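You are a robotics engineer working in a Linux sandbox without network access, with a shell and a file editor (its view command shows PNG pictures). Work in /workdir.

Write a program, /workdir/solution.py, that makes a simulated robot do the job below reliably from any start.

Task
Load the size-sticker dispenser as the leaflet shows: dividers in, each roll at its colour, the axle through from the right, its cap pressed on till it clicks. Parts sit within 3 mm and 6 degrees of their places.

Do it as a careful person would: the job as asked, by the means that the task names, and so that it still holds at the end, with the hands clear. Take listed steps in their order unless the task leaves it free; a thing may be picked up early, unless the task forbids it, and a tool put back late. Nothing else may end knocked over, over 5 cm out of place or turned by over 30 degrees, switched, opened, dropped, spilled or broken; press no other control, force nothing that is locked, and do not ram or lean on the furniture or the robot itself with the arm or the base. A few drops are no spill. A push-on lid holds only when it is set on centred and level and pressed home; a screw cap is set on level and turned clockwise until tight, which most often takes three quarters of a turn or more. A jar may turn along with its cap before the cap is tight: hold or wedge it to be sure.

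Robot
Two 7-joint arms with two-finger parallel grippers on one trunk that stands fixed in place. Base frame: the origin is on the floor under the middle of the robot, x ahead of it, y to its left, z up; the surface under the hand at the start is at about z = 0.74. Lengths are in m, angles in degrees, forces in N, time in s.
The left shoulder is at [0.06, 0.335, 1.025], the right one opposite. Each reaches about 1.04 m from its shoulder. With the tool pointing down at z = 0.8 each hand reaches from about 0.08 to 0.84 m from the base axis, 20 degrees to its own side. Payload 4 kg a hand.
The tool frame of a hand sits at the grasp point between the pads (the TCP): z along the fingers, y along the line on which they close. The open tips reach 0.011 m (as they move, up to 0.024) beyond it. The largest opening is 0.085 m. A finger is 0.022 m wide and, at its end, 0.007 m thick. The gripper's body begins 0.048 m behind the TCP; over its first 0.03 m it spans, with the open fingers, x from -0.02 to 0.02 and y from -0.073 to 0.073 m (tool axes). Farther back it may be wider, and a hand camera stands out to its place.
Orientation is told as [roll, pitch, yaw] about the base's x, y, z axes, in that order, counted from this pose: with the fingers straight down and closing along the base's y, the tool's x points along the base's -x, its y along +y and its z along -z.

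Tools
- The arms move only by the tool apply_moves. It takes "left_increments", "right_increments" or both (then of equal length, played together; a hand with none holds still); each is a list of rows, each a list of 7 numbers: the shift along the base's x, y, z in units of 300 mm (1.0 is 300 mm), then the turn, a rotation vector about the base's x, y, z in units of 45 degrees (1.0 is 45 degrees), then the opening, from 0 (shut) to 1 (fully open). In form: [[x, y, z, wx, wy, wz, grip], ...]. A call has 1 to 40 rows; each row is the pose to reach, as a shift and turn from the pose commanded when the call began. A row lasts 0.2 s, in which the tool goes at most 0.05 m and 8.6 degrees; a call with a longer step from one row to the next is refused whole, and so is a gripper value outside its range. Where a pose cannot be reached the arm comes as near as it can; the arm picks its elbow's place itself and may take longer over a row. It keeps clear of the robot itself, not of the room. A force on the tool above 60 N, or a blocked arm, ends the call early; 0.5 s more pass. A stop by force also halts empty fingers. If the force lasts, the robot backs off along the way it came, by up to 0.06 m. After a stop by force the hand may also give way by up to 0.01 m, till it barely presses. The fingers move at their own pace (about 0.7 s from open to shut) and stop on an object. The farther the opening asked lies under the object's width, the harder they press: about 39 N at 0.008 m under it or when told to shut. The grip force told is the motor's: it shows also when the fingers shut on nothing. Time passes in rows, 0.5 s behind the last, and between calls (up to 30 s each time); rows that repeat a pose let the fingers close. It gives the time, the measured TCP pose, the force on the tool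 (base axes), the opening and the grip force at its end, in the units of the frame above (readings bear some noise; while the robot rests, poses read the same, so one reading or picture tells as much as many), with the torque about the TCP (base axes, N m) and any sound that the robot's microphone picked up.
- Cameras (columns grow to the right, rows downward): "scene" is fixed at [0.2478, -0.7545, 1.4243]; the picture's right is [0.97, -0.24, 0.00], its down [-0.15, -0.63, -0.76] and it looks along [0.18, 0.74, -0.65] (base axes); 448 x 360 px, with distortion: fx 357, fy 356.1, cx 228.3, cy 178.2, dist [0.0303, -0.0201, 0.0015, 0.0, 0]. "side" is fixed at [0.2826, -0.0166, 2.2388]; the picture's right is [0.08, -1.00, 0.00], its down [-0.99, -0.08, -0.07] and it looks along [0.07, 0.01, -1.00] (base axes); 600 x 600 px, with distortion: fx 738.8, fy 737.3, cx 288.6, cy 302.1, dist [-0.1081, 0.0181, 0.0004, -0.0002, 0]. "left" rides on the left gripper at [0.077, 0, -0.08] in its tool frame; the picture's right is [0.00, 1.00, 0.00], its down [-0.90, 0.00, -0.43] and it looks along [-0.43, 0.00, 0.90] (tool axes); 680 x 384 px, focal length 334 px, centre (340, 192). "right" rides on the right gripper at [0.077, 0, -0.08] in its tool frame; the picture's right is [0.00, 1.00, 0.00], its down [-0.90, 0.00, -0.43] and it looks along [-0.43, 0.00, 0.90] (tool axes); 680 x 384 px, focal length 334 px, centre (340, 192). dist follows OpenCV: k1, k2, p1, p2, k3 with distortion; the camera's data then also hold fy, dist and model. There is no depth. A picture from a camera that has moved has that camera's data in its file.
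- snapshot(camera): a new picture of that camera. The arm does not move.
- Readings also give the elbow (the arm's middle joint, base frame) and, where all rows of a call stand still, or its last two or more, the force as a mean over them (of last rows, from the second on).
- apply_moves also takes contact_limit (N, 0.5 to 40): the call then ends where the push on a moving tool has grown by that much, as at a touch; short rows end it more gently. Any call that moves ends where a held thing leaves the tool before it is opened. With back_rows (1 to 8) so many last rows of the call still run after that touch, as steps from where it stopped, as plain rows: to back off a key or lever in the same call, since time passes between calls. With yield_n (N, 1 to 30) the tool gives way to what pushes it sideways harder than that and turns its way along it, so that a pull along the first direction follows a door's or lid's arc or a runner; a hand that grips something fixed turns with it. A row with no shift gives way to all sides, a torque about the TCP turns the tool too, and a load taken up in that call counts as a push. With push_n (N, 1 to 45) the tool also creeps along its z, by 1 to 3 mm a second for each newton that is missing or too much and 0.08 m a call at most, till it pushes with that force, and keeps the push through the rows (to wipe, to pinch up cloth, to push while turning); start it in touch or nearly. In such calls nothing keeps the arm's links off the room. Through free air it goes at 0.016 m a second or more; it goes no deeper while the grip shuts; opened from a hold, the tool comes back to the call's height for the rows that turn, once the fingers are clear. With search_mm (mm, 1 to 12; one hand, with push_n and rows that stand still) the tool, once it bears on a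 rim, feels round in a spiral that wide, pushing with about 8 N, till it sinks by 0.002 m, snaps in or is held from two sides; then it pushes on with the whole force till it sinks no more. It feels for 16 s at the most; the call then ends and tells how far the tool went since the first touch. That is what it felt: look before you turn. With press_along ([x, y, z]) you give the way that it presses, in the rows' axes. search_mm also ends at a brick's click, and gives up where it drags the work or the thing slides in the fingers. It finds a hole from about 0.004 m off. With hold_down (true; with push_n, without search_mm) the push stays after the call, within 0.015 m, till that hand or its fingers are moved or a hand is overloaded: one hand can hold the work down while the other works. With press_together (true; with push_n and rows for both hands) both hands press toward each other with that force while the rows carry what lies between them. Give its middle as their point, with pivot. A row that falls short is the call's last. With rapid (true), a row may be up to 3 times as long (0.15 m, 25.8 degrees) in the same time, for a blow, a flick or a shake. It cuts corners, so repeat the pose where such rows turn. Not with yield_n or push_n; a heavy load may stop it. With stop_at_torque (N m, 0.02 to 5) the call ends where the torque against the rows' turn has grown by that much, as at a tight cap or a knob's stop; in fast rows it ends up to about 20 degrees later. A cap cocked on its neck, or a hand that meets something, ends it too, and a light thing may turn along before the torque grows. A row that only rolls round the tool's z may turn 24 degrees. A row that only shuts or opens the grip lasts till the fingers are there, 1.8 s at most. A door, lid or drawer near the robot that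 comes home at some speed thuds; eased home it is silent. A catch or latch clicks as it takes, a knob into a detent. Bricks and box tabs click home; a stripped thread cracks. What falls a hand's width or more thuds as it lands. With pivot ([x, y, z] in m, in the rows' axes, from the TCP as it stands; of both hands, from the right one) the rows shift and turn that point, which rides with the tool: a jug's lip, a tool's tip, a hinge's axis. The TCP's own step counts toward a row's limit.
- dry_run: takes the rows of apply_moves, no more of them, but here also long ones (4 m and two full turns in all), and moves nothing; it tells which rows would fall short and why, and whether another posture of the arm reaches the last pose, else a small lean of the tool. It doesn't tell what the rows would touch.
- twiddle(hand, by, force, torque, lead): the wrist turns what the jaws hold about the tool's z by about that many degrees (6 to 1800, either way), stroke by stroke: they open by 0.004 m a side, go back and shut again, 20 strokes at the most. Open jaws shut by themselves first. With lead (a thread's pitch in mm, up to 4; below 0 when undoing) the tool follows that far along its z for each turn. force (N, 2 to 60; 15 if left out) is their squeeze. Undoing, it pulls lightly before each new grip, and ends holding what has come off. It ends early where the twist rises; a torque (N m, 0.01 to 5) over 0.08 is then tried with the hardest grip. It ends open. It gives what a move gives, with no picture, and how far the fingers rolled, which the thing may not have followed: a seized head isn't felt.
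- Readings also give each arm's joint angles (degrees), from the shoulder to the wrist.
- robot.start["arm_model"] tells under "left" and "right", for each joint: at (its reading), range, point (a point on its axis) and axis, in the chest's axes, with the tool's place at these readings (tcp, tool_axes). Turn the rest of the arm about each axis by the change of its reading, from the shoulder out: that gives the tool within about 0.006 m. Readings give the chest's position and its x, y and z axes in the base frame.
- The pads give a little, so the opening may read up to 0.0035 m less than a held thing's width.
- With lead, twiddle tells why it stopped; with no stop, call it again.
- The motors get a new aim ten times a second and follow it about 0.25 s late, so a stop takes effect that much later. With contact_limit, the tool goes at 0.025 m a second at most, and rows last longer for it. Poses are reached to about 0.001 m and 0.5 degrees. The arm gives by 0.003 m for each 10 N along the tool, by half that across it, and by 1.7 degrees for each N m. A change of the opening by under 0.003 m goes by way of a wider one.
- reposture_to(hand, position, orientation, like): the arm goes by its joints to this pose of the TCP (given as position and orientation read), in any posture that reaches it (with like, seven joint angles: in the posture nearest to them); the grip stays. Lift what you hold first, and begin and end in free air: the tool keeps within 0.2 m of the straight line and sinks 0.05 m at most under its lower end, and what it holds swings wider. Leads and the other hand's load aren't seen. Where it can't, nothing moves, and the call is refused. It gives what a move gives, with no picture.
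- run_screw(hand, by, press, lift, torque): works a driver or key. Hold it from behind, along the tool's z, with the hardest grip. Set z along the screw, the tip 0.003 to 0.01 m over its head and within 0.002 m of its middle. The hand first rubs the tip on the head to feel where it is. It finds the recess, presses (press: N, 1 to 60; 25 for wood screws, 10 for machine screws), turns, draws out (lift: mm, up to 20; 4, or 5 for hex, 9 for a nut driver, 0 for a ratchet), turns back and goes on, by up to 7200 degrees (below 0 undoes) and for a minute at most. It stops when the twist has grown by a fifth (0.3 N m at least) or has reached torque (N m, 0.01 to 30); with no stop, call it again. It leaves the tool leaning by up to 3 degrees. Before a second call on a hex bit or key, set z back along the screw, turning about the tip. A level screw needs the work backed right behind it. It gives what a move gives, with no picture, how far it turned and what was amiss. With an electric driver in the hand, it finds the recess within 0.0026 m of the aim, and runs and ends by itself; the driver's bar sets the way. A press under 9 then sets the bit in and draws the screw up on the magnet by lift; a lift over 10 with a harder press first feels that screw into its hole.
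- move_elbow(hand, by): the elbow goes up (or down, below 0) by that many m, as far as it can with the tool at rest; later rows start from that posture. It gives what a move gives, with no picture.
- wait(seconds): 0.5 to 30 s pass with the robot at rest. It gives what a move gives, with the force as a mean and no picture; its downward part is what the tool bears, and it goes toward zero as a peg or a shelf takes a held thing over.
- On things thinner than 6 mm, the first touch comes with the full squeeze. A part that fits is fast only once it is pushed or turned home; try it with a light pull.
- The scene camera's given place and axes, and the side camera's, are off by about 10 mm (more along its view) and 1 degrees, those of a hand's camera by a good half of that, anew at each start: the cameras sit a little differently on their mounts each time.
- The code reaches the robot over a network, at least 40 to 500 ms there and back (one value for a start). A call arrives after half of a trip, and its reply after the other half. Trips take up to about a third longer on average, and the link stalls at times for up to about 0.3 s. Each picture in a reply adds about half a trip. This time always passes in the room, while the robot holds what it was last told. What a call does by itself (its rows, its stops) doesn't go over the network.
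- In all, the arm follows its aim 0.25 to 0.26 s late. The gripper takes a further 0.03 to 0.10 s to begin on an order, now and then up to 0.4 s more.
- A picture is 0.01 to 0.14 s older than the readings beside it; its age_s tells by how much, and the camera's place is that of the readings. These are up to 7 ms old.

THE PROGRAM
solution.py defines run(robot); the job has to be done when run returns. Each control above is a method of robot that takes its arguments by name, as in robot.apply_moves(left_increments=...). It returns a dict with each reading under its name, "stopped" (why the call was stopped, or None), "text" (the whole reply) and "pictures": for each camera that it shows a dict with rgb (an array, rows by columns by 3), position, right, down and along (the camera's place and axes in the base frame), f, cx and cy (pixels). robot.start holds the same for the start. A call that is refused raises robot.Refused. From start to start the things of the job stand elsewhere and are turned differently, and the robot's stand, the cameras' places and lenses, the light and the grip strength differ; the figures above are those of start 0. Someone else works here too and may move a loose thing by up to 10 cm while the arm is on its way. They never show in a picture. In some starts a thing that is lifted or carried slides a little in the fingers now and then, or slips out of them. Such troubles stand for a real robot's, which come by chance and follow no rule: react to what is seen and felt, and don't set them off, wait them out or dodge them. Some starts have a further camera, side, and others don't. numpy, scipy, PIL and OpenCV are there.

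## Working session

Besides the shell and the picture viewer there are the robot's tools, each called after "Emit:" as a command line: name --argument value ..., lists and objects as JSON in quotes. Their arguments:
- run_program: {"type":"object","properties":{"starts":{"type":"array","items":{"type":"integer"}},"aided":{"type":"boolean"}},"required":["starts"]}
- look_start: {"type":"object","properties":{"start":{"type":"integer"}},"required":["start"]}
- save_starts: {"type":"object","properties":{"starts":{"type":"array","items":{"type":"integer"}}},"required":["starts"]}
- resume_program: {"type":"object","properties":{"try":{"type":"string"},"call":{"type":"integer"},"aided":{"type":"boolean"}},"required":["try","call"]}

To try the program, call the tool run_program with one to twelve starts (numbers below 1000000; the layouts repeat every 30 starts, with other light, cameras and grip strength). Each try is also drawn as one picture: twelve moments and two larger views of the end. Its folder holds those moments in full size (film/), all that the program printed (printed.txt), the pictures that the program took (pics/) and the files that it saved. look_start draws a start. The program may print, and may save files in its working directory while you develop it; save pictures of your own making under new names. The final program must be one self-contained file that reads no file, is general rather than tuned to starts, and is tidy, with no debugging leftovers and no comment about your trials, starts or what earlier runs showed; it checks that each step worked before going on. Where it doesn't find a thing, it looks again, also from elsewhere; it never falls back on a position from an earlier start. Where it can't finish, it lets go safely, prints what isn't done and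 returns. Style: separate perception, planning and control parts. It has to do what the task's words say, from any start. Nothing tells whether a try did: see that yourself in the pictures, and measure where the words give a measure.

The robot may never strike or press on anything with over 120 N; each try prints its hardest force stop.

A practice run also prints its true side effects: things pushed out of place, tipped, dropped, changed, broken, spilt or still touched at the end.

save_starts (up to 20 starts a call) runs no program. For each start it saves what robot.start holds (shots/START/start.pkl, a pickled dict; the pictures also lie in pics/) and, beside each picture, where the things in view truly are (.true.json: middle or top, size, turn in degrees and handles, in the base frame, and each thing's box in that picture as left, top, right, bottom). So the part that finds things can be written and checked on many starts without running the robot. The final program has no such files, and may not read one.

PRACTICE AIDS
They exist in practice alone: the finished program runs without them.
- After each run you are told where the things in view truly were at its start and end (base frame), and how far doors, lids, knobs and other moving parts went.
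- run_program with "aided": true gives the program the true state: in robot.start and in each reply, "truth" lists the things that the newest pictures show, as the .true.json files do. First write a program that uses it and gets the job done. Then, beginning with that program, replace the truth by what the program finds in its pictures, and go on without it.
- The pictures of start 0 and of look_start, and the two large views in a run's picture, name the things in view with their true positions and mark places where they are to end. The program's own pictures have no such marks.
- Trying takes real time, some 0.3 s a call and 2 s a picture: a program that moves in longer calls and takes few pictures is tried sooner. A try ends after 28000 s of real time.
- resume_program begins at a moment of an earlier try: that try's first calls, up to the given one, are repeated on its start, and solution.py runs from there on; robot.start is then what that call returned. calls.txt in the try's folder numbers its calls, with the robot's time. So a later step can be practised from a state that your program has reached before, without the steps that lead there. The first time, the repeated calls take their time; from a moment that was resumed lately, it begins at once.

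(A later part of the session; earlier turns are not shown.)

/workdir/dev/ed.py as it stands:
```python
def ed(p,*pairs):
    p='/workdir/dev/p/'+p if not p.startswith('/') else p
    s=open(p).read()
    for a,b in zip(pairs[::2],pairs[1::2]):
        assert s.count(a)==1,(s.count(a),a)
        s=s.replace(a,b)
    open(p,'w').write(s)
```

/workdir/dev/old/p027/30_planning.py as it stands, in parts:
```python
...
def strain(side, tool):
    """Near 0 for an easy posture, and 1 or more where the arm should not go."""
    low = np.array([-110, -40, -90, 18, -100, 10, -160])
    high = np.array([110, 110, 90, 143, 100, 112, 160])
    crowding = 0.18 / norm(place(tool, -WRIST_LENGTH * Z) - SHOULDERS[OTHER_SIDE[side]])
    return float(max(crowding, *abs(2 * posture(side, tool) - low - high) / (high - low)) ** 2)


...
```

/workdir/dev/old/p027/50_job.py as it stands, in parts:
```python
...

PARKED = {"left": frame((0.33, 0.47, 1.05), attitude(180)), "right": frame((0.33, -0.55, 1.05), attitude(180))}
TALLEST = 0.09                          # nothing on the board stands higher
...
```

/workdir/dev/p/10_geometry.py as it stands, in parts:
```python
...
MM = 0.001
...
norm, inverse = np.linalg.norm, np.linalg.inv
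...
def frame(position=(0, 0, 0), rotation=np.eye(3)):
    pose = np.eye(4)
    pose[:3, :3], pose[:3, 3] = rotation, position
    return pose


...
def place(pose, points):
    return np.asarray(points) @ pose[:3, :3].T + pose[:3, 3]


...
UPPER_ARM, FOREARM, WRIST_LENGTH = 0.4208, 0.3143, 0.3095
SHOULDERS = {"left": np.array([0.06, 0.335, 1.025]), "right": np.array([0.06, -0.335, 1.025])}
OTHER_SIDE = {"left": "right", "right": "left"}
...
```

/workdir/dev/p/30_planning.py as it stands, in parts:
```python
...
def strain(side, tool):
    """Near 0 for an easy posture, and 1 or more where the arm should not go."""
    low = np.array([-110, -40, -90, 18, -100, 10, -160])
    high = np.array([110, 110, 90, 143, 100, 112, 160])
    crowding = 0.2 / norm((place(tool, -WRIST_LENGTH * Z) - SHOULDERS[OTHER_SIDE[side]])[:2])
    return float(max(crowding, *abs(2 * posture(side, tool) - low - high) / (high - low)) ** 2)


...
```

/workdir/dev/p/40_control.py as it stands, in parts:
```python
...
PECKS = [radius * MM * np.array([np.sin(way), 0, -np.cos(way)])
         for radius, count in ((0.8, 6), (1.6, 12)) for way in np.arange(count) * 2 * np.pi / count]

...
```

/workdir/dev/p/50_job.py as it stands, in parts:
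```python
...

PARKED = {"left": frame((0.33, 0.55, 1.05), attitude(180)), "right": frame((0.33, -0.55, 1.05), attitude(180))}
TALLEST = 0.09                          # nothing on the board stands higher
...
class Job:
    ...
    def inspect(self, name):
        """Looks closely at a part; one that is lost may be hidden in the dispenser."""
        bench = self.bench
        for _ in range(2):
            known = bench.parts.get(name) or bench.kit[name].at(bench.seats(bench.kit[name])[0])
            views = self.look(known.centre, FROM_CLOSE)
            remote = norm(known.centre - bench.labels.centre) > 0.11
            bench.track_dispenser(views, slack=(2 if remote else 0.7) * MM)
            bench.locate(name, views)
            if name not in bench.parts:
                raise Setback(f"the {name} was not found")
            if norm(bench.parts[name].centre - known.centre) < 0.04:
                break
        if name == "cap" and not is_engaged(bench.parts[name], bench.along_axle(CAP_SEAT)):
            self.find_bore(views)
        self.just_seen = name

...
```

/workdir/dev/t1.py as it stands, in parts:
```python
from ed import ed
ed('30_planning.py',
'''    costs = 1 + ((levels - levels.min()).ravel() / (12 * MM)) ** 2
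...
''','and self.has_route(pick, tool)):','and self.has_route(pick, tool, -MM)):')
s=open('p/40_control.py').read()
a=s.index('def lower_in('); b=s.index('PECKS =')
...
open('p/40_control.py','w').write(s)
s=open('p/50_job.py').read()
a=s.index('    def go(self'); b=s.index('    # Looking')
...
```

Emit:
run_program --starts '[0,1,14,12]' --aided true

```text
start 0: the program ran to its end; ended at 1108 s after 385 calls; force stops 0; side effects: none; picture: runs/028_start0/film.png
truly, at the start (base frame, m): red sticker roll middle [0.49, 0.21, 0.777], turned 0.0 degrees; yellow sticker roll middle [0.49, -0.4, 0.777], turned 0.0 degrees; green sticker roll middle [0.49, -0.26, 0.777], turned 0.0 degrees; blue sticker roll middle [0.49, 0.28, 0.777], turned 0.0 degrees; purple sticker roll middle [0.49, -0.33, 0.777], turned 0.0 degrees; orange sticker roll middle [0.49, 0.14, 0.777], turned 0.0 degrees; divider middle [0.33, 0.3, 0.788], turned -90.0 degrees; divider middle [0.33, 0.26, 0.788], turned -90.0 degrees; divider middle [0.33, 0.22, 0.788], turned -90.0 degrees; divider middle [0.33, 0.18, 0.788], turned -90.0 degrees; divider middle [0.33, 0.14, 0.788], turned -90.0 degrees; axle middle [0.329, -0.315, 0.767], turned -180.0 degrees; end cap middle [0.291, 0.0, 0.76], turned 0.0 degrees; red heater lead middle [0.54, 0.52, 0.743]; white probe lead middle [0.54, 0.62, 0.743]; red heater plug middle [0.644, 0.544, 0.747], turned -90.0 degrees
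truly, at the end (base frame, m): red sticker roll middle [0.44, 0.02, 0.788], turned 180.0 degrees; yellow sticker roll middle [0.44, -0.012, 0.788], turned -180.0 degrees; green sticker roll middle [0.44, -0.045, 0.788], turned -180.0 degrees; blue sticker roll middle [0.44, -0.076, 0.788], turned 180.0 degrees; purple sticker roll middle [0.44, -0.107, 0.788], turned 180.0 degrees; orange sticker roll middle [0.44, -0.141, 0.788], turned -180.0 degrees; divider middle [0.44, 0.004, 0.796], turned -90.0 degrees; divider middle [0.441, -0.028, 0.796], turned -90.0 degrees; divider middle [0.44, -0.06, 0.796], turned -90.0 degrees; divider middle [0.441, -0.092, 0.796], turned -90.0 degrees; divider middle [0.44, -0.124, 0.796], turned -90.0 degrees; axle middle [0.439, -0.063, 0.787], turned -180.0 degrees; end cap middle [0.439, 0.05, 0.787], turned 0.0 degrees; red heater lead middle [0.54, 0.52, 0.743]; white probe lead middle [0.54, 0.62, 0.743]; red heater plug middle [0.644, 0.496, 0.747], turned -90.0 degrees
The dispenser is loaded.

start 1: the program ran to its end; ended at 972 s after 398 calls; force stops 0; side effects: none; picture: runs/028_start1/film.png
truly, at the start (base frame, m): red sticker roll middle [0.59, 0.01, 0.777], turned 0.0 degrees; yellow sticker roll middle [0.59, -0.6, 0.777], turned 0.0 degrees; green sticker roll middle [0.59, -0.46, 0.777], turned 0.0 degrees; blue sticker roll middle [0.59, 0.08, 0.777], turned 0.0 degrees; purple sticker roll middle [0.59, -0.53, 0.777], turned 0.0 degrees; orange sticker roll middle [0.59, -0.06, 0.777], turned 0.0 degrees; divider middle [0.43, 0.1, 0.788], turned -90.0 degrees; divider middle [0.43, 0.06, 0.788], turned -90.0 degrees; divider middle [0.43, 0.02, 0.788], turned -90.0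 degrees; divider middle [0.43, -0.02, 0.788], turned -90.0 degrees; divider middle [0.43, -0.06, 0.788], turned -90.0 degrees; axle middle [0.429, -0.515, 0.767], turned 180.0 degrees; end cap middle [0.391, -0.2, 0.76], turned 0.0 degrees; red heater lead middle [0.64, 0.32, 0.743]; sticker kit board middle [0.49, -0.26, 0.755], turned -90.0 degrees; sticker dispenser middle [0.531, -0.26, 0.779], turned -90.0 degrees
truly, at the end (base frame, m): red sticker roll middle [0.54, -0.18, 0.788], turned 180.0 degrees; yellow sticker roll middle [0.54, -0.212, 0.788], turned 180.0 degrees; green sticker roll middle [0.54, -0.244, 0.788], turned 180.0 degrees; blue sticker roll middle [0.54, -0.276, 0.788], turned -1.0 degrees; purple sticker roll middle [0.54, -0.308, 0.788], turned 180.0 degrees; orange sticker roll middle [0.54, -0.341, 0.788], turned 180.0 degrees; divider middle [0.541, -0.196, 0.796], turned -90.0 degrees; divider middle [0.54, -0.228, 0.796], turned -90.0 degrees; divider middle [0.54, -0.26, 0.796], turned -90.0 degrees; divider middle [0.541, -0.292, 0.796], turned -90.0 degrees; divider middle [0.54, -0.324, 0.796], turned -90.0 degrees; axle middle [0.54, -0.263, 0.787], turned 180.0 degrees; end cap middle [0.541, -0.151, 0.787], turned 0.0 degrees; red heater lead middle [0.64, 0.52, 0.743]; white probe lead middle [0.64, 0.419, 0.743]
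The dispenser is loaded.

start 14: the program ran to its end; ended at 1059 s after 396 calls; force stops 0; side effects: none; picture: runs/028_start14/film.png
truly, at the start (base frame, m): red sticker roll middle [0.54, 0.21, 0.777], turned 0.0 degrees; yellow sticker roll middle [0.54, -0.4, 0.777], turned 0.0 degrees; green sticker roll middle [0.54, -0.26, 0.777], turned 0.0 degrees; blue sticker roll middle [0.54, 0.28, 0.777], turned 0.0 degrees; purple sticker roll middle [0.54, -0.33, 0.777], turned 0.0 degrees; orange sticker roll middle [0.54, 0.14, 0.777], turned 0.0 degrees; divider middle [0.38, 0.3, 0.788], turned -90.0 degrees; divider middle [0.38, 0.26, 0.788], turned -90.0 degrees; divider middle [0.38, 0.22, 0.788], turned -90.0 degrees; divider middle [0.38, 0.18, 0.788], turned -90.0 degrees; divider middle [0.38, 0.14, 0.788], turned -90.0 degrees; axle middle [0.379, -0.315, 0.767], turned -180.0 degrees; end cap middle [0.341, 0.0, 0.76], turned 0.0 degrees; sticker kit board middle [0.44, -0.06, 0.755], turned -90.0 degrees; sticker dispenser middle [0.481, -0.06, 0.779], turned -90.0 degrees; red heater lead middle [0.59, 0.52, 0.743]
truly, at the end (base frame, m): red sticker roll middle [0.49, 0.02, 0.788], turned 180.0 degrees; yellow sticker roll middle [0.49, -0.013, 0.788], turned -180.0 degrees; green sticker roll middle [0.49, -0.044, 0.788], turned -180.0 degrees; blue sticker roll middle [0.49, -0.077, 0.788], turned -180.0 degrees; purple sticker roll middle [0.49, -0.107, 0.788], turned 180.0 degrees; orange sticker roll middle [0.49, -0.139, 0.788], turned 180.0 degrees; divider middle [0.489, 0.004, 0.796], turned -90.0 degrees; divider middle [0.491, -0.028, 0.796], turned -90.0 degrees; divider middle [0.491, -0.06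, 0.796], turned -90.0 degrees; divider middle [0.49, -0.092, 0.796], turned -90.0 degrees; divider middle [0.491, -0.124, 0.796], turned -90.0 degrees; axle middle [0.49, -0.063, 0.787], turned -180.0 degrees; end cap middle [0.489, 0.049, 0.787], turned 0.0 degrees; red heater lead middle [0.59, 0.52, 0.743]
The dispenser is loaded.

start 12: the program ran to its end; ended at 1003 s after 428 calls; force stops 0; side effects: none; picture: runs/028_start12/film.png
truly, at the start (base frame, m): red sticker roll middle [0.49, 0.01, 0.777], turned 0.0 degrees; yellow sticker roll middle [0.49, -0.6, 0.777], turned 0.0 degrees; green sticker roll middle [0.49, -0.46, 0.777], turned 0.0 degrees; blue sticker roll middle [0.49, 0.08, 0.777], turned 0.0 degrees; purple sticker roll middle [0.49, -0.53, 0.777], turned 0.0 degrees; orange sticker roll middle [0.49, -0.06, 0.777], turned 0.0 degrees; divider middle [0.33, 0.1, 0.788], turned -90.0 degrees; divider middle [0.33, 0.06, 0.788], turned -90.0 degrees; divider middle [0.33, 0.02, 0.788], turned -90.0 degrees; divider middle [0.33, -0.02, 0.788], turned -90.0 degrees; divider middle [0.33, -0.06, 0.788], turned -90.0 degrees; axle middle [0.329, -0.515, 0.767], turned -180.0 degrees; end cap middle [0.291, -0.2, 0.76], turned 0.0 degrees; sticker dispenser middle [0.431, -0.26, 0.779], turned -90.0 degrees; sticker kit board middle [0.39, -0.26, 0.755], turned -90.0 degrees; dispenser leaflet middle [0.702, -0.324, 0.873], turned -85.0 degrees
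truly, at the end (base frame, m): red sticker roll middle [0.44, -0.179, 0.788], turned 180.0 degrees; yellow sticker roll middle [0.44, -0.212, 0.788], turned 0.0 degrees; green sticker roll middle [0.44, -0.244, 0.788], turned 180.0 degrees; blue sticker roll middle [0.44, -0.276, 0.788], turned -180.0 degrees; purple sticker roll middle [0.44, -0.308, 0.788], turned 180.0 degrees; orange sticker roll middle [0.44, -0.341, 0.788], turned 180.0 degrees; divider middle [0.439, -0.196, 0.796], turned -90.0 degrees; divider middle [0.44, -0.227, 0.796], turned -90.0 degrees; divider middle [0.44, -0.26, 0.796], turned -90.0 degrees; divider middle [0.44, -0.291, 0.796], turned -90.0 degrees; divider middle [0.441, -0.324, 0.796], turned -90.0 degrees; axle middle [0.44, -0.263, 0.787], turned -180.0 degrees; end cap middle [0.439, -0.151, 0.787], turned 0.0 degrees; white probe lead middle [0.54, 0.42, 0.743]; red heater lead middle [0.54, 0.32, 0.743]; sticker dispenser middle [0.431, -0.259, 0.779], turned -90.0 degrees
The dispenser is loaded.
```

```bash
cd /workdir/dev && python3 - <<'E'
from ed import ed
ed('30_planning.py','crowding = 0.18 / norm(place(tool, -WRIST_LENGTH * Z) - SHOULDERS[OTHER_SIDE[side]])','crowding = 0.2 / norm((place(tool, -WRIST_LENGTH * Z) - SHOULDERS[OTHER_SIDE[side]])[:2])')
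ed('50_job.py','"left": frame((0.33, 0.47, 1.05)','"left": frame((0.33, 0.55, 1.05)')
E
grep -n "crowding =" p/30_planning.py; grep -n "^PARKED" p/50_job.py; python3 sm.py '028_*'
```

```text
25:    crowding = 0.2 / norm((place(tool, -WRIST_LENGTH * Z) - SHOULDERS[OTHER_SIDE[side]])[:2])
5:PARKED = {"left": frame((0.33, 0.55, 1.05), attitude(180)), "right": frame((0.33, -0.55, 1.05), attitude(180))}
===== 028_start0 [385 1108s] end
  [225 630s] track True v69 [48.4 0.6 38. ] 1.14
  [243 696s] track True v73 [49.9 0.1 38. ] -0.03
  [333 952s] held v100 [ 0.37 -0. -0.51] turn [ 1.08 -0. 0.06] sup 0.75 at [ 50.1 -230.6 38.6] tilt 89.0 yaw -0.1 | err [ 0. -0.5 -0.2] true tilt 89.0 y
  [368 1062s] held v110 [-0. 0. -0.75] turn [ 0. 0. -0.] sup 0.66 at [ 50.2 144.1 37.5] tilt 90.1 yaw 0.1 | err [ 0.1 0.2 -0.3] true tilt 91.0 yaw 16.0
   [372] ! snap ['heard: snap']
===== 028_start1 [398 972s] end
  [62 161s] touch right short [ 0.5 -0.5 17.9] [-1.2 0.2 -0.4]
  [98 234s] track True v31 [50.5 0.4 38. ] 0.1
  [161 387s] touch right short [ 0.1 -0.5 18.2] [-1.7 0.3 0.5]
  [173 408s] track True v52 [51.1 0.3 38. ] 0.02
  [199 470s] track True v59 [50.4 -0. 38. ] -0.02
  [339 825s] held v100 [0.16 0. 0.79] turn [-0.17 0. -0.1 ] sup 0.82 at [ 50.2 -230.8 37.9] tilt 90.3 yaw -0.3 | err [ 0.1 0.1 -0.3] true tilt 90.0 yaw 
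  [342 849s] touch right short [ 0.7 -28.7 -0.2] [0. 1.3 0.7]
  [377 925s] held v110 [-0. 0. -2.37] turn [ 0. -0. -0.] sup 0.65 at [ 50.1 143.9 34.8] tilt 90.2 yaw -0.0 | err [-0. -0.1 -1.3] true tilt 91.0 yaw 9.0
   [381] ! snap ['heard: snap']
===== 028_start12 [428 1003s] end
  [110 266s] touch right short [ 1.2 0.9 21.5] [-0.6 -0.6 -0.7]
  [330 796s] held v100 [ 0.21 -0. -1.02] turn [ 1.01 -0. -0.58] sup 0.71 at [ 51.7 -231. 37.8] tilt 89.4 yaw -0.6 | err [-0.4 -0.9 -0.5] true tilt 90.0 
  [333 820s] touch right short [ -0.1 -26.6 -0.1] [-0.2 -0.7 -1.1]
  [367 870s] touch right short [ 0.5 -21.7 -0.5] [ 0.3 0.3 -4. ]
  [405 948s] held v110 [0. 0. 0.53] turn [ 0. -0. -0.] sup 0.65 at [ 47.8 143.7 38.9] tilt 90.4 yaw -0.3 | err [-0.3 -0.2 -0.3] true tilt 91.0 yaw 2.0
   [411] ! snap ['heard: snap']
===== 028_start14 [396 1059s] end
  [134 347s] touch right short [ 0.5 0.3 19.3] [-1.5 0.2 0.8]
  [230 592s] track True v69 [47.7 1.3 38. ] 1.28
  [239 634s] touch right short [62.2 1.6 24.4] [ 1.2 -0.6 -0.3]
  [242 641s] touch right short [61.2 1.8 26.4] [1.4 0.1 0.2]
  [254 669s] track True v73 [50. -0.1 38. ] 0.01
  [334 884s] locate axle v96-98 0.67 at [ -60.6 -254.9 16. ] tilt 90.3 yaw 0.1 | err [ 0.3 0.2 -1.8] true tilt 90.0 
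  [344 913s] held v99 [ 0.19 -0. 1.91] turn [ 0.23 0. -0.01] sup 0.66 at [ 49.5 -231.4 41.1] tilt 89.7 yaw 0.1 | err [ 0.4 -0.2 1.2] true tilt 90.0 yaw 
  [379 1016s] held v109 [0. 0. 0.41] turn [ 0. -0. -0.] sup 0.62 at [ 49.4 141.4 39.2] tilt 90.3 yaw -0.1 | err [ 0.3 -0.4 0.3] true tilt 90.0 yaw 0.0
   [383] ! snap ['heard: snap']
```

```bash
cd /workdir/runs && cut -c1-170 028_start12/log.txt | sed -n '1,400p' | grep -v "locate" | head -120
```

```text
[32 62s] dispenser [ 389.94 -259.85  749.75] [-0.    0.    0.03] [array([-0.95, -2.74,  3.37,  0.41,  0.53,  0.22]), array([-2.02,  3.42, -6.97,  0.36,  0.5 , -0.12])]
[53 129s] PLAN right w4 o22 yaw -180 lean 1 cost 0.41 -> [ 50. -64.  38.] yaw -180 lean 0 drop 0.0 0.5s
[57 138s]     grip 4.1 miss [ 0.3   0.58 -1.33] F [-0.1 -0.3  0. ]
[62 161s]     touch right short [0.3 0.6 5.4] [-0.1 -1.5  0. ]
[77 181s] PLAN right w4 o22 yaw -180 lean 1 cost 0.37 -> [ 50. -32.  38.] yaw -180 lean 0 drop 0.0 0.4s
[81 190s]     grip 4.0 miss [0.56 0.31 0.56] F [-0.4 -0.3  0.3]
[86 214s]     touch right short [-0.8  0.5  2.9] [ 1.  -0.8  0.3]
[101 234s] PLAN right w4 o22 yaw -180 lean 1 cost 0.35 -> [50.  0. 38.] yaw -180 lean 0 drop 0.0 0.4s
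[105 243s]     grip 4.0 miss [0.75 0.72 0.01] F [ 0.5 -2.5  0.2]
[110 266s]     touch right short [ 1.2  0.9 21.5] [-0.6 -0.6 -0.7]
[113 275s]     touch right short [ 0.9 -0.2  2.6] [-1.2 -0.2  0.4]
[128 295s] PLAN right w4 o22 yaw -180 lean 1 cost 0.38 -> [50. 32. 38.] yaw -180 lean 0 drop 0.0 0.5s
[132 304s]     grip 3.8 miss [ 0.82 -0.72 -0.7 ] F [ 0.1 -0.5  0.5]
[137 329s]     touch right short [-0.4 -0.   2.3] [0.2 0.  1.6]
[152 351s] PLAN right w4 o22 yaw 180 lean 1 cost 0.38 -> [50. 64. 38.] yaw -180 lean 0 drop 0.0 0.3s
[156 360s]     grip 4.2 miss [ 0.12 -0.75  0.24] F [-0.8 -0.7  0.6]
[159 378s]   track False v51 [50.  0. 38.] 0.03
[161 386s]     touch right short [ 0.1 -0.3  2.5] [-1.2  0.5  0.5]
[176 406s] PLAN right w56 o77 yaw 90 lean 0 cost 0.34 -> [50. 16. 38.] yaw 90 lean 0 drop 0.009000000000000001 0.6s
[180 418s]     grip 55.4 miss [ 1.47 -1.21  0.46] F [-0.5 -0.5 -0.4]
[183 430s]   track False v58 [50.  0. 38.] 0.03
[200 462s] PLAN right w56 o77 yaw -90 lean 1 cost 0.28 -> [50. 80. 38.] yaw -90 lean 0 drop 0.009000000000000001 0.6s
[204 474s]     grip 55.5 miss [ 0.69  0.08 -0.27] F [-0.1  0.3 -0.3]
[207 491s]   track False v65 [50.  0. 38.] 0.03
[209 501s]     touch right short [ 0.4 -0.   0.4] [-0.2 -0.2  1.1]
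[224 524s]   track False v69 [50.  0. 38.] 0.03
[224 524s] PLAN right w56 o77 yaw 90 lean 0 cost 0.27 -> [50. 48. 38.] yaw 90 lean 0 drop 0.009000000000000001 0.6s
[228 535s]     grip 55.4 miss [-1.18 -0.4   0.99] F [-0.1 -0.2 -0.6]
[231 559s]   track False v72 [50.  0. 38.] 0.03
[248 591s] PLAN right w56 o77 yaw -90 lean 0 cost 0.27 -> [ 50. -80.  38.] yaw -90 lean 0 drop 0.009000000000000001 0.6s
[252 603s]     grip 55.5 miss [-0.62 -0.66  0.44] F [-0.7  0.2 -0.2]
[255 618s]   track False v79 [50.  0. 38.] 0.03
[257 628s]     touch right short [-0.9 -1.3 -0.2] [ 0.1 -1.4  0.2]
[272 650s] PLAN right w56 o77 yaw 90 lean 0 cost 0.31 -> [ 50. -48.  38.] yaw 90 lean 0 drop 0.009000000000000001 0.4s
[276 662s]     grip 55.6 miss [-0.39 -0.43  0.1 ] F [ 0.9  0.1 -0.4]
[279 675s]   track False v86 [50.  0. 38.] 0.03
[296 706s] PLAN right w56 o77 yaw -90 lean 0 cost 0.29 -> [ 50. -16.  38.] yaw -90 lean 0 drop 0.009000000000000001 0.6s
[300 718s]     grip 55.9 miss [-1.31  0.91  0.71] F [ 0.6 -0.1 -0.1]
[303 736s]   track False v93 [50.  0. 38.] 0.03
[320 767s] PLAN right w22 o50 yaw 90 lean 0 cost 0.44 -> [ 50.1 -98.   38. ] yaw 90 lean 0 drop 0.0 0.1s
[324 780s]     grip 21.4 miss [-0.09 -0.13  0.27] F [ 0.3 -1.3  1.1]
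[330 796s]   held v100 [ 0.21 -0.   -1.02] turn [ 1.01 -0.   -0.58] sup 0.71 at [  51.7 -231.    37.8] tilt 89.4 yaw -0.6 | err [-0.4 -0.9 -0.5] true tilt 90.0 yaw -179.0
[333 820s]     touch right short [ -0.1 -26.6  -0.1] [-0.2 -0.7 -1.1]
[336 824s]     touch right short [ 0.  -5.9  0. ] [ 0.2 -0.4 -0.8]
[339 828s]     touch right short [ 0.4 -6.1  0.2] [ 0.2 -1.6 -0.8]
[342 832s]     touch right short [ 0.1 -6.   0.2] [ 0.  -1.4 -0.3]
[345 836s]     touch right short [ 0.3 -4.   0. ] [ 0.6 -0.8 -2.4]
[348 841s]     touch right short [ 0.2 -3.8 -0.4] [ 1.7 -0.8 -2.8]
[351 846s]     touch right short [-0.1 -6.1 -0.4] [-0.2 -0.4 -1.5]
[354 850s]     touch right short [-0.2 -6.1 -0.1] [-0.2 -0.9 -2.5]
[357 854s]     touch right short [-0.2 -6.  -0.1] [ 0.6 -0.4 -0.4]
[360 858s]     touch right short [ 1.1 -5.9 -0.1] [ 0.  -1.1 -3.5]
[363 863s]     touch right short [-0.4 -3.4 -0.4] [ 0.1  2.  -4.4]
[366 869s]     touch right short [ 0.7 -0.7 -0.4] [ 0.   0.7 -2.8]
[367 870s]     touch right short [  0.5 -21.7  -0.5] [ 0.3  0.3 -4. ]
[370 874s]     touch right short [ 0.1 -4.8 -0.4] [ 1.1  1.4 -3.6]
[374 882s]     touch right short [ 0.2 -8.3 -0.4] [ 0.1 -0.3 -3.4]
[390 906s]   bore 0.00
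[392 910s]   bore 0.83
[392 910s] PLAN left w22 o46 yaw 90 lean 0 cost 0.86 -> [ 49.9 108.5  38. ] yaw 90 lean 0 drop 0.0 0.4s
[397 927s]     grip 21.7 miss [-1.14 -0.35  0.72] F [-0.2 -0.3 -1.1]
[404 948s]     grip 21.7 miss [ 0.9  -1.    1.66] F [ 1.8 -0.4  0.7]
[405 948s]   held v110 [0.   0.   0.53] turn [ 0. -0. -0.] sup 0.65 at [ 47.8 143.7  38.9] tilt 90.4 yaw -0.3 | err [-0.3 -0.2 -0.3] true tilt 91.0 yaw 2.0
[406 956s]     touch left short [-0.8  4.6  1.1] [ 1.  -1.6 -3.1]
      [411] ! snap  ['heard: snap']
[423 986s]   reposture right [127.5  32.6 109.8 135.8 -40.3  29.7   7.8] [ 51.89   1.3    0.   133.91  48.79  33.27 -90.94]
The dispenser is loaded.
[428 1003s] end
```

```bash
cd /workdir/dev && python3 - <<'E'
from ed import ed
ed('50_job.py','slack=(2 if remote else 0.7) * MM','slack=(5 if remote else 0.7) * MM')
ed('40_control.py','((0.8, 6), (1.6, 12))','((0.8, 6), (1.6, 12), (2.6, 16))')
E
cat t_p.py; echo ----; cat lib.py; python3 sm.py '027_*' | cut -c1-150
```

```text
from lib import *
def synth(B,stage=0):
    D=load(72); cams,L,colours=cal016(72,D); B0=D[0]['B']
    b=Bench(L,colours); b.map_board([mkview(d,cams) for d in D if d['tag']=='survey'])
    d=B-B0; b.labels=L.at(frame(B+[.05,0,.038])); b.floor=B[2]; b.board=Thing(Shape(Prism.box((-170,170),(-420,420),(-9,0)),spacing=1),frame(B))
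    b.bare=np.roll(b.bare,np.round(d[:2]/0.004).astype(int),axis=(0,1))
    for k in range(5): b.parts['divider %d'%(k+1)]=b.kit['divider 1'].at(frame(B+[-0.06,0.2+0.04*k,0.03]))
    for c,y in dict(red=.27,yellow=-.34,green=-.2,blue=.34,purple=-.27,orange=.2).items(): b.parts[c+' roll']=b.kit[c+' roll'].at(frame(B+[0.1,y,0.028]))
    b.parts['axle']=b.kit['axle'].at(frame(B+[-0.06,-0.35,0.018])); b.parts['cap']=b.kit['cap'].at(frame(B+[-0.1,0.06,0.011]))
    for n in b.kit: b.note_holder(n)
    return b
def show(r,B):
    if r is None: return 'NONE'
    p,goal,drop=r; put=goal@inverse(p.held.pose)
    return '%s w%.0f o%.0f yaw %.0f lean %.0f cost %.2f -> %s yaw %.0f lean %.0f drop %s strain %.2f %.2f'%(p.side,p.width/MM,p.opening/MM,yaw_and_lean(p.tool)[0],lean_of(p.tool),p.cost,((goal[:3,3]-B)/MM).round(),yaw_and_lean(put)[0],lean_of(put),drop,strain(p.side,p.tool),strain(p.side,put))
order=['divider %d'%(k+1) for k in range(5)]+[c+' roll' for c in 'red yellow green blue purple orange'.split()]+['axle','cap']
if __name__=='__main__':
  for B in ([.39,-.06,.749],[.49,-.26,.749],[.49,-.11,.749],[.39,-.26,.749]):
    B=np.array(B); b=synth(B); side='right'; print(B)
    for k,n in enumerate(order):
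        seat=b.seats(b.kit[n])[k if k<5 else 0]; t=time.time()
        r=Planner(b,n).plan([seat],{s:0.3*(s!=side) for s in SHOULDERS}); print('  ',n,show(r,B),'%.1fs'%(time.time()-t))
        b.parts[n]=b.kit[n].at(seat)
        if r: side=r[0].side
----
import sys,glob,time,pickle
for f in sorted(glob.glob('/workdir/dev/p/[0-3]*.py')): exec(compile(open(f).read(),f,'exec'))
from dl import load,mont,bgr
np.set_printoptions(precision=2,suppress=True,linewidth=200)
cv2.setNumThreads(1)
def mkview(d,mounts): return View(d['pic'],mounts[d['side']],d['tool'],d['width'])
def draw(view,things,others=(),sc=1):
    im=np.ascontiguousarray((np.clip(view.rgb,0,1)*255).astype(np.uint8)[...,::-1]); im=cv2.resize(im,None,fx=sc,fy=sc,interpolation=cv2.INTER_CUBIC)
    for t in things:
        idx=view.outline(t,[o for o in others if o is not t])
        for p in view.project(place(t.pose,t.shape.points[idx])): cv2.circle(im,tuple(np.round((p+0.5)*sc-0.5).astype(int).tolist()),1,(255,0,255),-1)
    return im
def calib(D,verbose=True):
    mounts={d['side']:Camera(d['pic'],d['tool']) for d in D[:8]}
    f=find_labels(mkview(D[0],mounts),0.757); colours=[f[1][b][0] for b in range(6)]
    vs=[mkview(d,mounts) for i,d in enumerate(D) if d['tag']=='cal' or i in(0,14,15,16)]; t=time.time()
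    L=calibrate(f[0],vs,colours,list(mounts.values()))
    if verbose: print('first',(f[0][:3,3]-D[0]['B'])*1000,colours[:2],'cal',(L.pose[:3,3]-D[0]['B'])*1000,turn_vector(L.pose[:3,:3]),[m.error*([1000]*3+[1]*3) for m in mounts.values()],'sup',np.array([support(L,[v],[]) for v in vs]),'%.1fs'%(time.time()-t))
    return mounts,L,colours

def cal016(s,D):
    e,P,colours=pickle.load(open('/workdir/tmp/cal016.pkl','rb'))[s]
    cams={d['side']:Camera(d['pic'],d['tool']) for d in D[:8]}
    for k in cams: cams[k].set_error(e[k])
    return cams,Thing(LABELS,P,'vivid'),colours

class Run:
    def __init__(s,name):
        s.d=pickle.load(open(glob.glob('/workdir/runs/%s/data.pkl'%name)[0],'rb')); s.cams={}; s.B=s.d['B']; s.events=s.d['events']; s.cache={}
        for v in s.d['views']:
            if v['side'] not in s.cams:
                s.cams[v['side']]=c=Camera(v['pic'],v['tool'])
                if s.d['cams']: c.set_error(s.d['cams'][v['side']])
    def view(s,i):
        v=s.d['views'][i]; pic=dict(v['pic']); pic['rgb']=cv2.imdecode(pic['rgb'],1)
        w=View(pic,s.cams[v['side']],v['tool'],v['width']); w.truth=v['truth']; w.id=i; return w
    def bench(s,st,board=True):
        b=Bench(Thing(LABELS,st['labels'],'vivid'),st['colours'])
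        b.parts={n:b.kit[n].at(p) for n,p in st['parts'].items()}; b.holders={n:Thing(HOLDERS[b.kit[n].shape],p) for n,p in st['holders'].items()}
        if board:
            ids=[e[2] for e in s.events if e[0]=='locate'][0]; b.map_board([s.view(i) for i in ids])
        return b
    def truth(s,b,views):
        n={DIVIDER:'divider',CAP:'end cap',AXLE:'axle'}.get(b.shape) or b.colour+' st'
        cen=place(b.pose,(b.shape.corners.max(0)+b.shape.corners.min(0))/2)
        tr=[t for v in views for t in v.truth or [] if n in t['name']]
        own='at %s tilt %.1f'%(((cen-s.B)/MM).round(1),angle(b.pose[:3,2] if b.shape is DIVIDER else b.pose[:3,1],Z))
        if not tr: return own
        t=min(tr[::-1],key=lambda t:round(norm(t['centre']-cen),3)); return own+' | err %s true tilt %.1f'%(((cen-t['centre'])*1000).round(1),t['tilt'])
===== 027_start120 [511 1183s] end
  ( divider 2: [77 174s] PLAN right w4 o22 yaw -180 lean 1 cost 0.30 -> [ 50. -32. 38.] yaw 180 lean 0 drop 0.0 0.
  TEST drop divider 2 at [-14. 126.3 81.4]
  Setback: the part left the fingers.
  ( divider 2: [133 297s] PLAN right w4 o22 yaw -180 lean 1 cost 0.31 -> [50. 0. 38.] yaw 180 lean 0 drop 0.0 0.2s
  Setback: the right arm did not get there: out of reach.
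  ( red roll: [226 483s] PLAN left w56 o77 yaw 90 lean 0 cost 0.23 -> [50.1 80. 38. ] yaw 90 lean 0 drop 0.0090000
  TEST drop red roll at [ 95.7 252.6 65.8]
  Setback: the part left the fingers.
  ( yellow roll: [285 620s] PLAN right w56 o77 yaw -90 lean 0 cost 0.30 -> [50. 48. 38.] yaw -90 lean 0 drop 0.009
  TEST drop yellow roll at [ 96.7 -310.4 99. ]
  Setback: the part left the fingers.
  [311 666s] locate yellow roll v94-100 0.40 LOST 6.8s
  [317 696s] locate yellow roll v101-103 0.40 LOST 2.7s
  Setback: the yellow roll was not found.
  [331 717s] locate yellow roll v104-110 0.40 LOST 6.1s
  [337 746s] locate yellow roll v111-113 0.40 LOST 3.2s
  Setback: the yellow roll was not found.
  [353 776s] locate yellow roll v114-120 0.40 LOST 5.0s
  [359 797s] locate yellow roll v121-123 0.40 LOST 2.9s
  Setback: the yellow roll was not found.
  [375 826s] locate yellow roll v124-130 0.40 LOST 7.2s
  [381 856s] locate yellow roll v131-133 0.40 LOST 3.2s
  Setback: the yellow roll was not found.
  [395 877s] locate yellow roll v134-140 0.40 LOST 5.4s
  [401 903s] locate yellow roll v141-143 0.40 LOST 2.2s
  Setback: the yellow roll was not found.
  [417 932s] locate yellow roll v144-150 0.40 LOST 5.2s
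  [423 956s] locate yellow roll v151-153 0.40 LOST 3.1s
  Setback: the yellow roll was not found.
  [439 986s] locate yellow roll v154-160 0.40 LOST 7.0s
  [445 1016s] locate yellow roll v161-163 0.40 LOST 3.1s
  Setback: the yellow roll was not found.
  [459 1038s] locate yellow roll v164-170 0.40 LOST 5.1s
  [465 1058s] locate yellow roll v171-173 0.40 LOST 3.2s
  Setback: the yellow roll was not found.
  [481 1088s] locate yellow roll v174-180 0.40 LOST 5.5s
  [487 1114s] locate yellow roll v181-183 0.40 LOST 2.4s
  Setback: the yellow roll was not found.
  [503 1143s] locate yellow roll v184-190 0.40 LOST 7.1s
  [509 1174s] locate yellow roll v191-193 0.40 LOST 3.2s
  Setback: the yellow roll was not found.
  Not in place: yellow roll, green roll, blue roll, purple roll, orange roll, axle, cap.
===== 027_start121 [490 1034s] end
  ( divider 3: [54 131s] PLAN right w4 o22 yaw -180 lean 1 cost 0.19 -> [ 50. -64. 38.] yaw -180 lean 0 drop 0.0 0
  TEST drop divider 3 at [ 33.7 -24. 87.6]
  Setback: the part left the fingers.
  [84 190s] locate divider 3 v30-32 0.84 at [ 45.4 -24.6 59.2] tilt 29.4 yaw 0.3 | err [ 0.5 -0.3 0. ] true tilt 29.0 
  divider 3: [84 190s] PLAN right w4 o22 yaw -180 lean 14 cost 0.57 -> [50. 64. 38.] yaw -180 lean 15 drop 0.0 0.2s
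  ( divider 1: [108 233s] PLAN right w4 o22 yaw 180 lean 0 cost 0.16 -> [ 50. -64. 38.] yaw -180 lean 0 drop 0.0 0
  TEST drop divider 1 at [ 9.6 46.3 136.2]
  Setback: the part left the fingers.
  [132 269s] locate cap v40-46 0.48 at [-99.4 60.1 10.3] tilt 88.9 yaw -179.8 | err [-0.3 0.3 0.1] true tilt 90.0 
  [138 301s] locate divider 1 v47-49 0.83 at [-68.1 45.8 37.2] tilt 89.7 yaw -179.8 | err [-0. -0. 0.] true tilt 90.0 
  divider 1: [138 301s] PLAN left w4 o22 yaw -180 lean 30 cost 1.74 -> [-86.1 -32.2 30. ] yaw -120 lean 60 drop None 0.4s
  ( divider 4: [179 387s] PLAN right w4 o22 yaw 180 lean 1 cost 0.19 -> [ 50. -64. 38.] yaw -180 lean 0 drop 0.0 0
  TEST drop divider 4 at [ -0.4 93.6 125.5]
   [187] ! thud ['heard: thud']
  Setback: the part left the fingers.
  [203 423s] locate divider 4 v60-66 0.40 LOST 8.2s
  ( divider 2: [209 449s] PLAN right w4 o22 yaw -180 lean 1 cost 0.20 -> [ 50. -64. 38.] yaw -180 lean 0 drop 0.0 
  TEST drop divider 2 at [ 45.6 -49.5 87.5]
  Setback: the part left the fingers.
  [233 488s] locate divider 4 v70-76 0.40 LOST 6.0s
  [248 537s] touch right short [ 0.5 -0.3 17.9] [-0.6 1.5 -0.6]
  [290 609s] locate divider 4 v91-93 0.40 LOST 2.6s
  ( divider 5: [266 565s] PLAN right w4 o22 yaw -180 lean 0 cost 0.20 -> [ 50. -64. 38.] yaw -180 lean 0 drop 0.0 
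  Setback: the divider 4 was not found.
  [304 630s] locate divider 4 v94-100 0.40 LOST 9.4s
  [310 653s] locate divider 4 v101-103 0.40 LOST 2.6s
  Setback: the divider 4 was not found.
  [324 675s] locate divider 4 v104-110 0.40 LOST 7.4s
  [330 697s] locate divider 4 v111-113 0.41 at [-143.9 298.8 23.8] tilt 89.8 yaw -89.9 | err [-194.9 235. -22.4] true tilt 0.0 
  [336 709s] locate divider 4 v114-116 0.40 LOST 3.9s
  Setback: the divider 4 was not found.
  [350 730s] locate divider 4 v117-123 0.40 LOST 6.4s
  [356 751s] locate divider 4 v124-126 0.46 at [-80.8 278.9 64.9] tilt 84.0 yaw 91.3 | err [-131.8 215.1 18.8] true tilt 0.0 
  [362 762s] locate divider 4 v127-129 0.40 LOST 4.1s
  Setback: the divider 4 was not found.
  [376 784s] locate divider 4 v130-136 0.40 LOST 7.4s
  [382 805s] locate divider 4 v137-139 0.40 LOST 2.7s
  Setback: the divider 4 was not found.
  [396 826s] locate divider 4 v140-146 0.40 LOST 7.4s
  [402 848s] locate divider 4 v147-149 0.69 at [-148.6 269.8 19. ] tilt 106.6 yaw 89.1 | err [-199.6 206. -27.2] true tilt 0.0 
  [408 860s] locate divider 4 v150-152 0.40 LOST 4.0s
  Setback: the divider 4 was not found.
  [422 882s] locate divider 4 v153-159 0.51 at [-157.4 329.2 24.3] tilt 100.1 yaw 90.8 | err [-208.4 265.4 -21.9] true tilt 0.0 
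  [428 903s] locate divider 4 v160-162 0.40 LOST 1.5s
  Setback: the divider 4 was not found.
  [442 921s] locate divider 4 v163-169 0.40 LOST 7.4s
  [448 944s] locate divider 4 v170-172 0.40 LOST 2.4s
  Setback: the divider 4 was not found.
  [462 965s] locate divider 4 v173-179 0.44 at [-156.9 295.1 32.9] tilt 155.8 yaw 90.1 | err [-207.8 231.3 -13.3] true tilt 0.0 
  [468 987s] locate divider 4 v180-182 0.40 LOST 4.5s
  Setback: the divider 4 was not found.
  [482 1009s] locate divider 4 v183-189 0.40 LOST 4.4s
  [488 1028s] locate divider 4 v190-192 0.40 LOST 1.9s
  Setback: the divider 4 was not found.
  Not in place: divider 4, red roll, yellow roll, green roll, blue roll, purple roll, orange roll, axle, cap.
===== 027_start122 [353 750s] end
  ( divider 1: [55 135s] PLAN right w4 o22 yaw -180 lean 0 cost 0.16 -> [ 50. -64. 38.] yaw -180 lean 0 drop 0.0 0
  TEST drop divider 1 at [ -5. 68.4 100.5]
  Setback: the part left the fingers.
  [87 203s] locate divider 1 v31-33 0.92 at [-74.7 109.9 2. ] tilt 89.9 yaw -137.4 | err [-0.7 0.2 0.7] true tilt 90.0 
  divider 1: [87 203s] PLAN none 0.1s
  Setback: the fingers have no way to the divider 1.
  [107 239s] locate divider 1 v41-43 0.90 at [-74.6 109.9 1.7] tilt 90.0 yaw -4.5 | err [-0.6 0.2 0.5] true tilt 90.0 
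  divider 1: [107 239s] PLAN none 0.1s
  Setback: the fingers have no way to the divider 1.
  [129 283s] locate divider 1 v51-53 0.90 at [-74.6 109.8 2. ] tilt 89.8 yaw -49.7 | err [-0.6 0. 0.7] true tilt 90.0 
  divider 1: [129 283s] PLAN none 0.1s
  Setback: the fingers have no way to the divider 1.
  [151 330s] locate divider 1 v61-63 0.91 at [-74.6 109.9 1.9] tilt 90.1 yaw 132.0 | err [-0.6 0.2 0.7] true tilt 90.0 
  divider 1: [151 330s] PLAN none 0.1s
  Setback: the fingers have no way to the divider 1.
  [171 367s] locate divider 1 v71-73 0.91 at [-74.7 109.8 1.9] tilt 89.9 yaw -62.0 | err [-0.7 0.1 0.6] true tilt 90.0 
  divider 1: [171 367s] PLAN none 0.1s
  Setback: the fingers have no way to the divider 1.
  [195 422s] locate divider 1 v81-83 0.90 at [-74.7 109.9 2.1] tilt 90.3 yaw 72.6 | err [-0.7 0.2 0.8] true tilt 90.0 
  divider 1: [195 422s] PLAN none 0.1s
  Setback: the fingers have no way to the divider 1.
  [219 473s] locate divider 1 v91-93 0.90 at [-74.7 109.8 1.7] tilt 90.0 yaw 18.7 | err [-0.7 0.1 0.5] true tilt 90.0 
  divider 1: [219 473s] PLAN none 0.1s
  Setback: the fingers have no way to the divider 1.
  [239 510s] locate divider 1 v101-103 0.90 at [-74.6 109.8 1.8] tilt 90.1 yaw 28.3 | err [-0.7 0.1 0.5] true tilt 90.0 
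  divider 1: [239 510s] PLAN none 0.1s
  Setback: the fingers have no way to the divider 1.
  [261 555s] locate divider 1 v111-113 0.91 at [-74.6 109.9 2. ] tilt 89.9 yaw -115.9 | err [-0.6 0.2 0.7] true tilt 90.0 
  divider 1: [261 555s] PLAN none 0.1s
  Setback: the fingers have no way to the divider 1.
  [283 601s] locate divider 1 v121-123 0.91 at [-74.7 110. 1.9] tilt 89.9 yaw -91.9 | err [-0.7 0.3 0.6] true tilt 90.0 
  divider 1: [283 601s] PLAN none 0.1s
  Setback: the fingers have no way to the divider 1.
  [305 648s] locate divider 1 v131-133 0.90 at [-74.6 109.6 2.1] tilt 90.0 yaw -28.6 | err [-0.6 -0.1 0.9] true tilt 90.0 
  divider 1: [305 648s] PLAN none 0.1s
  Setback: the fingers have no way to the divider 1.
  [327 692s] locate divider 1 v141-143 0.92 at [-74.8 109.8 1.9] tilt 89.9 yaw -60.9 | err [-0.8 0.1 0.7] true tilt 90.0 
  divider 1: [327 692s] PLAN none 0.1s
  Setback: the fingers have no way to the divider 1.
  [349 738s] locate divider 1 v151-153 0.91 at [-74.8 109.9 1.7] tilt 89.8 yaw -124.9 | err [-0.8 0.2 0.4] true tilt 90.0 
  divider 1: [349 738s] PLAN none 0.1s
  Setback: the fingers have no way to the divider 1.
  Not in place: divider 1, divider 2, divider 3, divider 4, divider 5, red roll, yellow roll, green roll, blue roll, purple roll, orange roll, axle, c
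===== 027_start129 [355 686s] end
  ( divider 2: [77 175s] PLAN right w4 o22 yaw -180 lean 1 cost 0.33 -> [ 50. -32. 38.] yaw -180 lean 0 drop 0.0 0
  TEST drop divider 2 at [-45.4 203.3 63.6]
  Setback: the part left the fingers.
  [107 235s] locate divider 3 v37-39 0.86 at [-45.2 160.6 23.7] tilt 90.0 yaw 81.1 | err [-0.1 -0.2 0.4] true tilt 90.0 
  divider 3: [107 235s] PLAN none 0.1s
  Setback: the fingers have no way to the divider 3.
  [127 272s] locate divider 3 v47-49 0.90 at [-45.1 160.5 23.5] tilt 89.7 yaw 52.2 | err [-0. -0.3 0.1] true tilt 90.0 
  divider 3: [127 272s] PLAN none 0.1s
  Setback: the fingers have no way to the divider 3.
  [149 313s] locate divider 3 v57-59 0.86 at [-45.3 160.6 23.4] tilt 90.1 yaw 98.7 | err [-0.2 -0.2 0.1] true tilt 90.0 
  divider 3: [149 313s] PLAN none 0.1s
  Setback: the fingers have no way to the divider 3.
  [169 349s] locate divider 3 v67-69 0.89 at [-45.2 160.5 23.3] tilt 89.8 yaw 60.8 | err [-0.2 -0.3 -0.1] true tilt 90.0 
  divider 3: [169 349s] PLAN none 0.1s
  Setback: the fingers have no way to the divider 3.
  [189 385s] locate divider 3 v77-79 0.89 at [-45.2 160.6 23.4] tilt 90.0 yaw 169.0 | err [-0.1 -0.2 0.1] true tilt 90.0 
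  divider 3: [189 385s] PLAN none 0.1s
  Setback: the fingers have no way to the divider 3.
  [209 421s] locate divider 3 v87-89 0.86 at [-45.1 160.5 23.1] tilt 89.9 yaw 16.4 | err [-0. -0.3 -0.3] true tilt 90.0 
  divider 3: [209 421s] PLAN none 0.1s
  Setback: the fingers have no way to the divider 3.
  [229 457s] locate divider 3 v97-99 0.88 at [-45.2 160.6 22.8] tilt 90.0 yaw 103.3 | err [-0.1 -0.2 -0.6] true tilt 90.0 
  divider 3: [229 457s] PLAN none 0.1s
  Setback: the fingers have no way to the divider 3.
  [251 499s] locate divider 3 v107-109 0.89 at [-45.1 160.5 23.7] tilt 89.8 yaw 59.7 | err [ 0. -0.3 0.3] true tilt 90.0 
  divider 3: [251 499s] PLAN none 0.1s
  Setback: the fingers have no way to the divider 3.
  [271 534s] locate divider 3 v117-119 0.87 at [-45.2 160.5 23.4] tilt 89.8 yaw 50.9 | err [-0.1 -0.2 -0. ] true tilt 90.0 
  divider 3: [271 534s] PLAN none 0.1s
  Setback: the fingers have no way to the divider 3.
  [291 569s] locate divider 3 v127-129 0.88 at [-45.3 160.6 23.9] tilt 90.0 yaw 66.8 | err [-0.2 -0.2 0.5] true tilt 90.0 
  divider 3: [291 569s] PLAN none 0.1s
  Setback: the fingers have no way to the divider 3.
  [313 610s] locate divider 3 v137-139 0.86 at [-45.1 160.5 23. ] tilt 89.9 yaw -62.0 | err [-0.1 -0.3 -0.4] true tilt 90.0 
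  divider 3: [313 610s] PLAN none 0.1s
  Setback: the fingers have no way to the divider 3.
  [333 644s] locate divider 3 v147-149 0.88 at [-45.2 160.6 23.5] tilt 89.9 yaw 32.2 | err [-0.1 -0.2 0.1] true tilt 90.0 
  divider 3: [333 644s] PLAN none 0.1s
  Setback: the fingers have no way to the divider 3.
  [353 680s] locate divider 3 v157-159 0.88 at [-45.2 160.5 23.4] tilt 89.8 yaw 11.6 | err [-0.1 -0.3 0. ] true tilt 90.0 
  divider 3: [353 680s] PLAN none 0.1s
  Setback: the fingers have no way to the divider 3.
  Not in place: divider 3, divider 4, divider 2, divider 5, red roll, yellow roll, green roll, blue roll, purple roll, orange roll, axle, cap.
```

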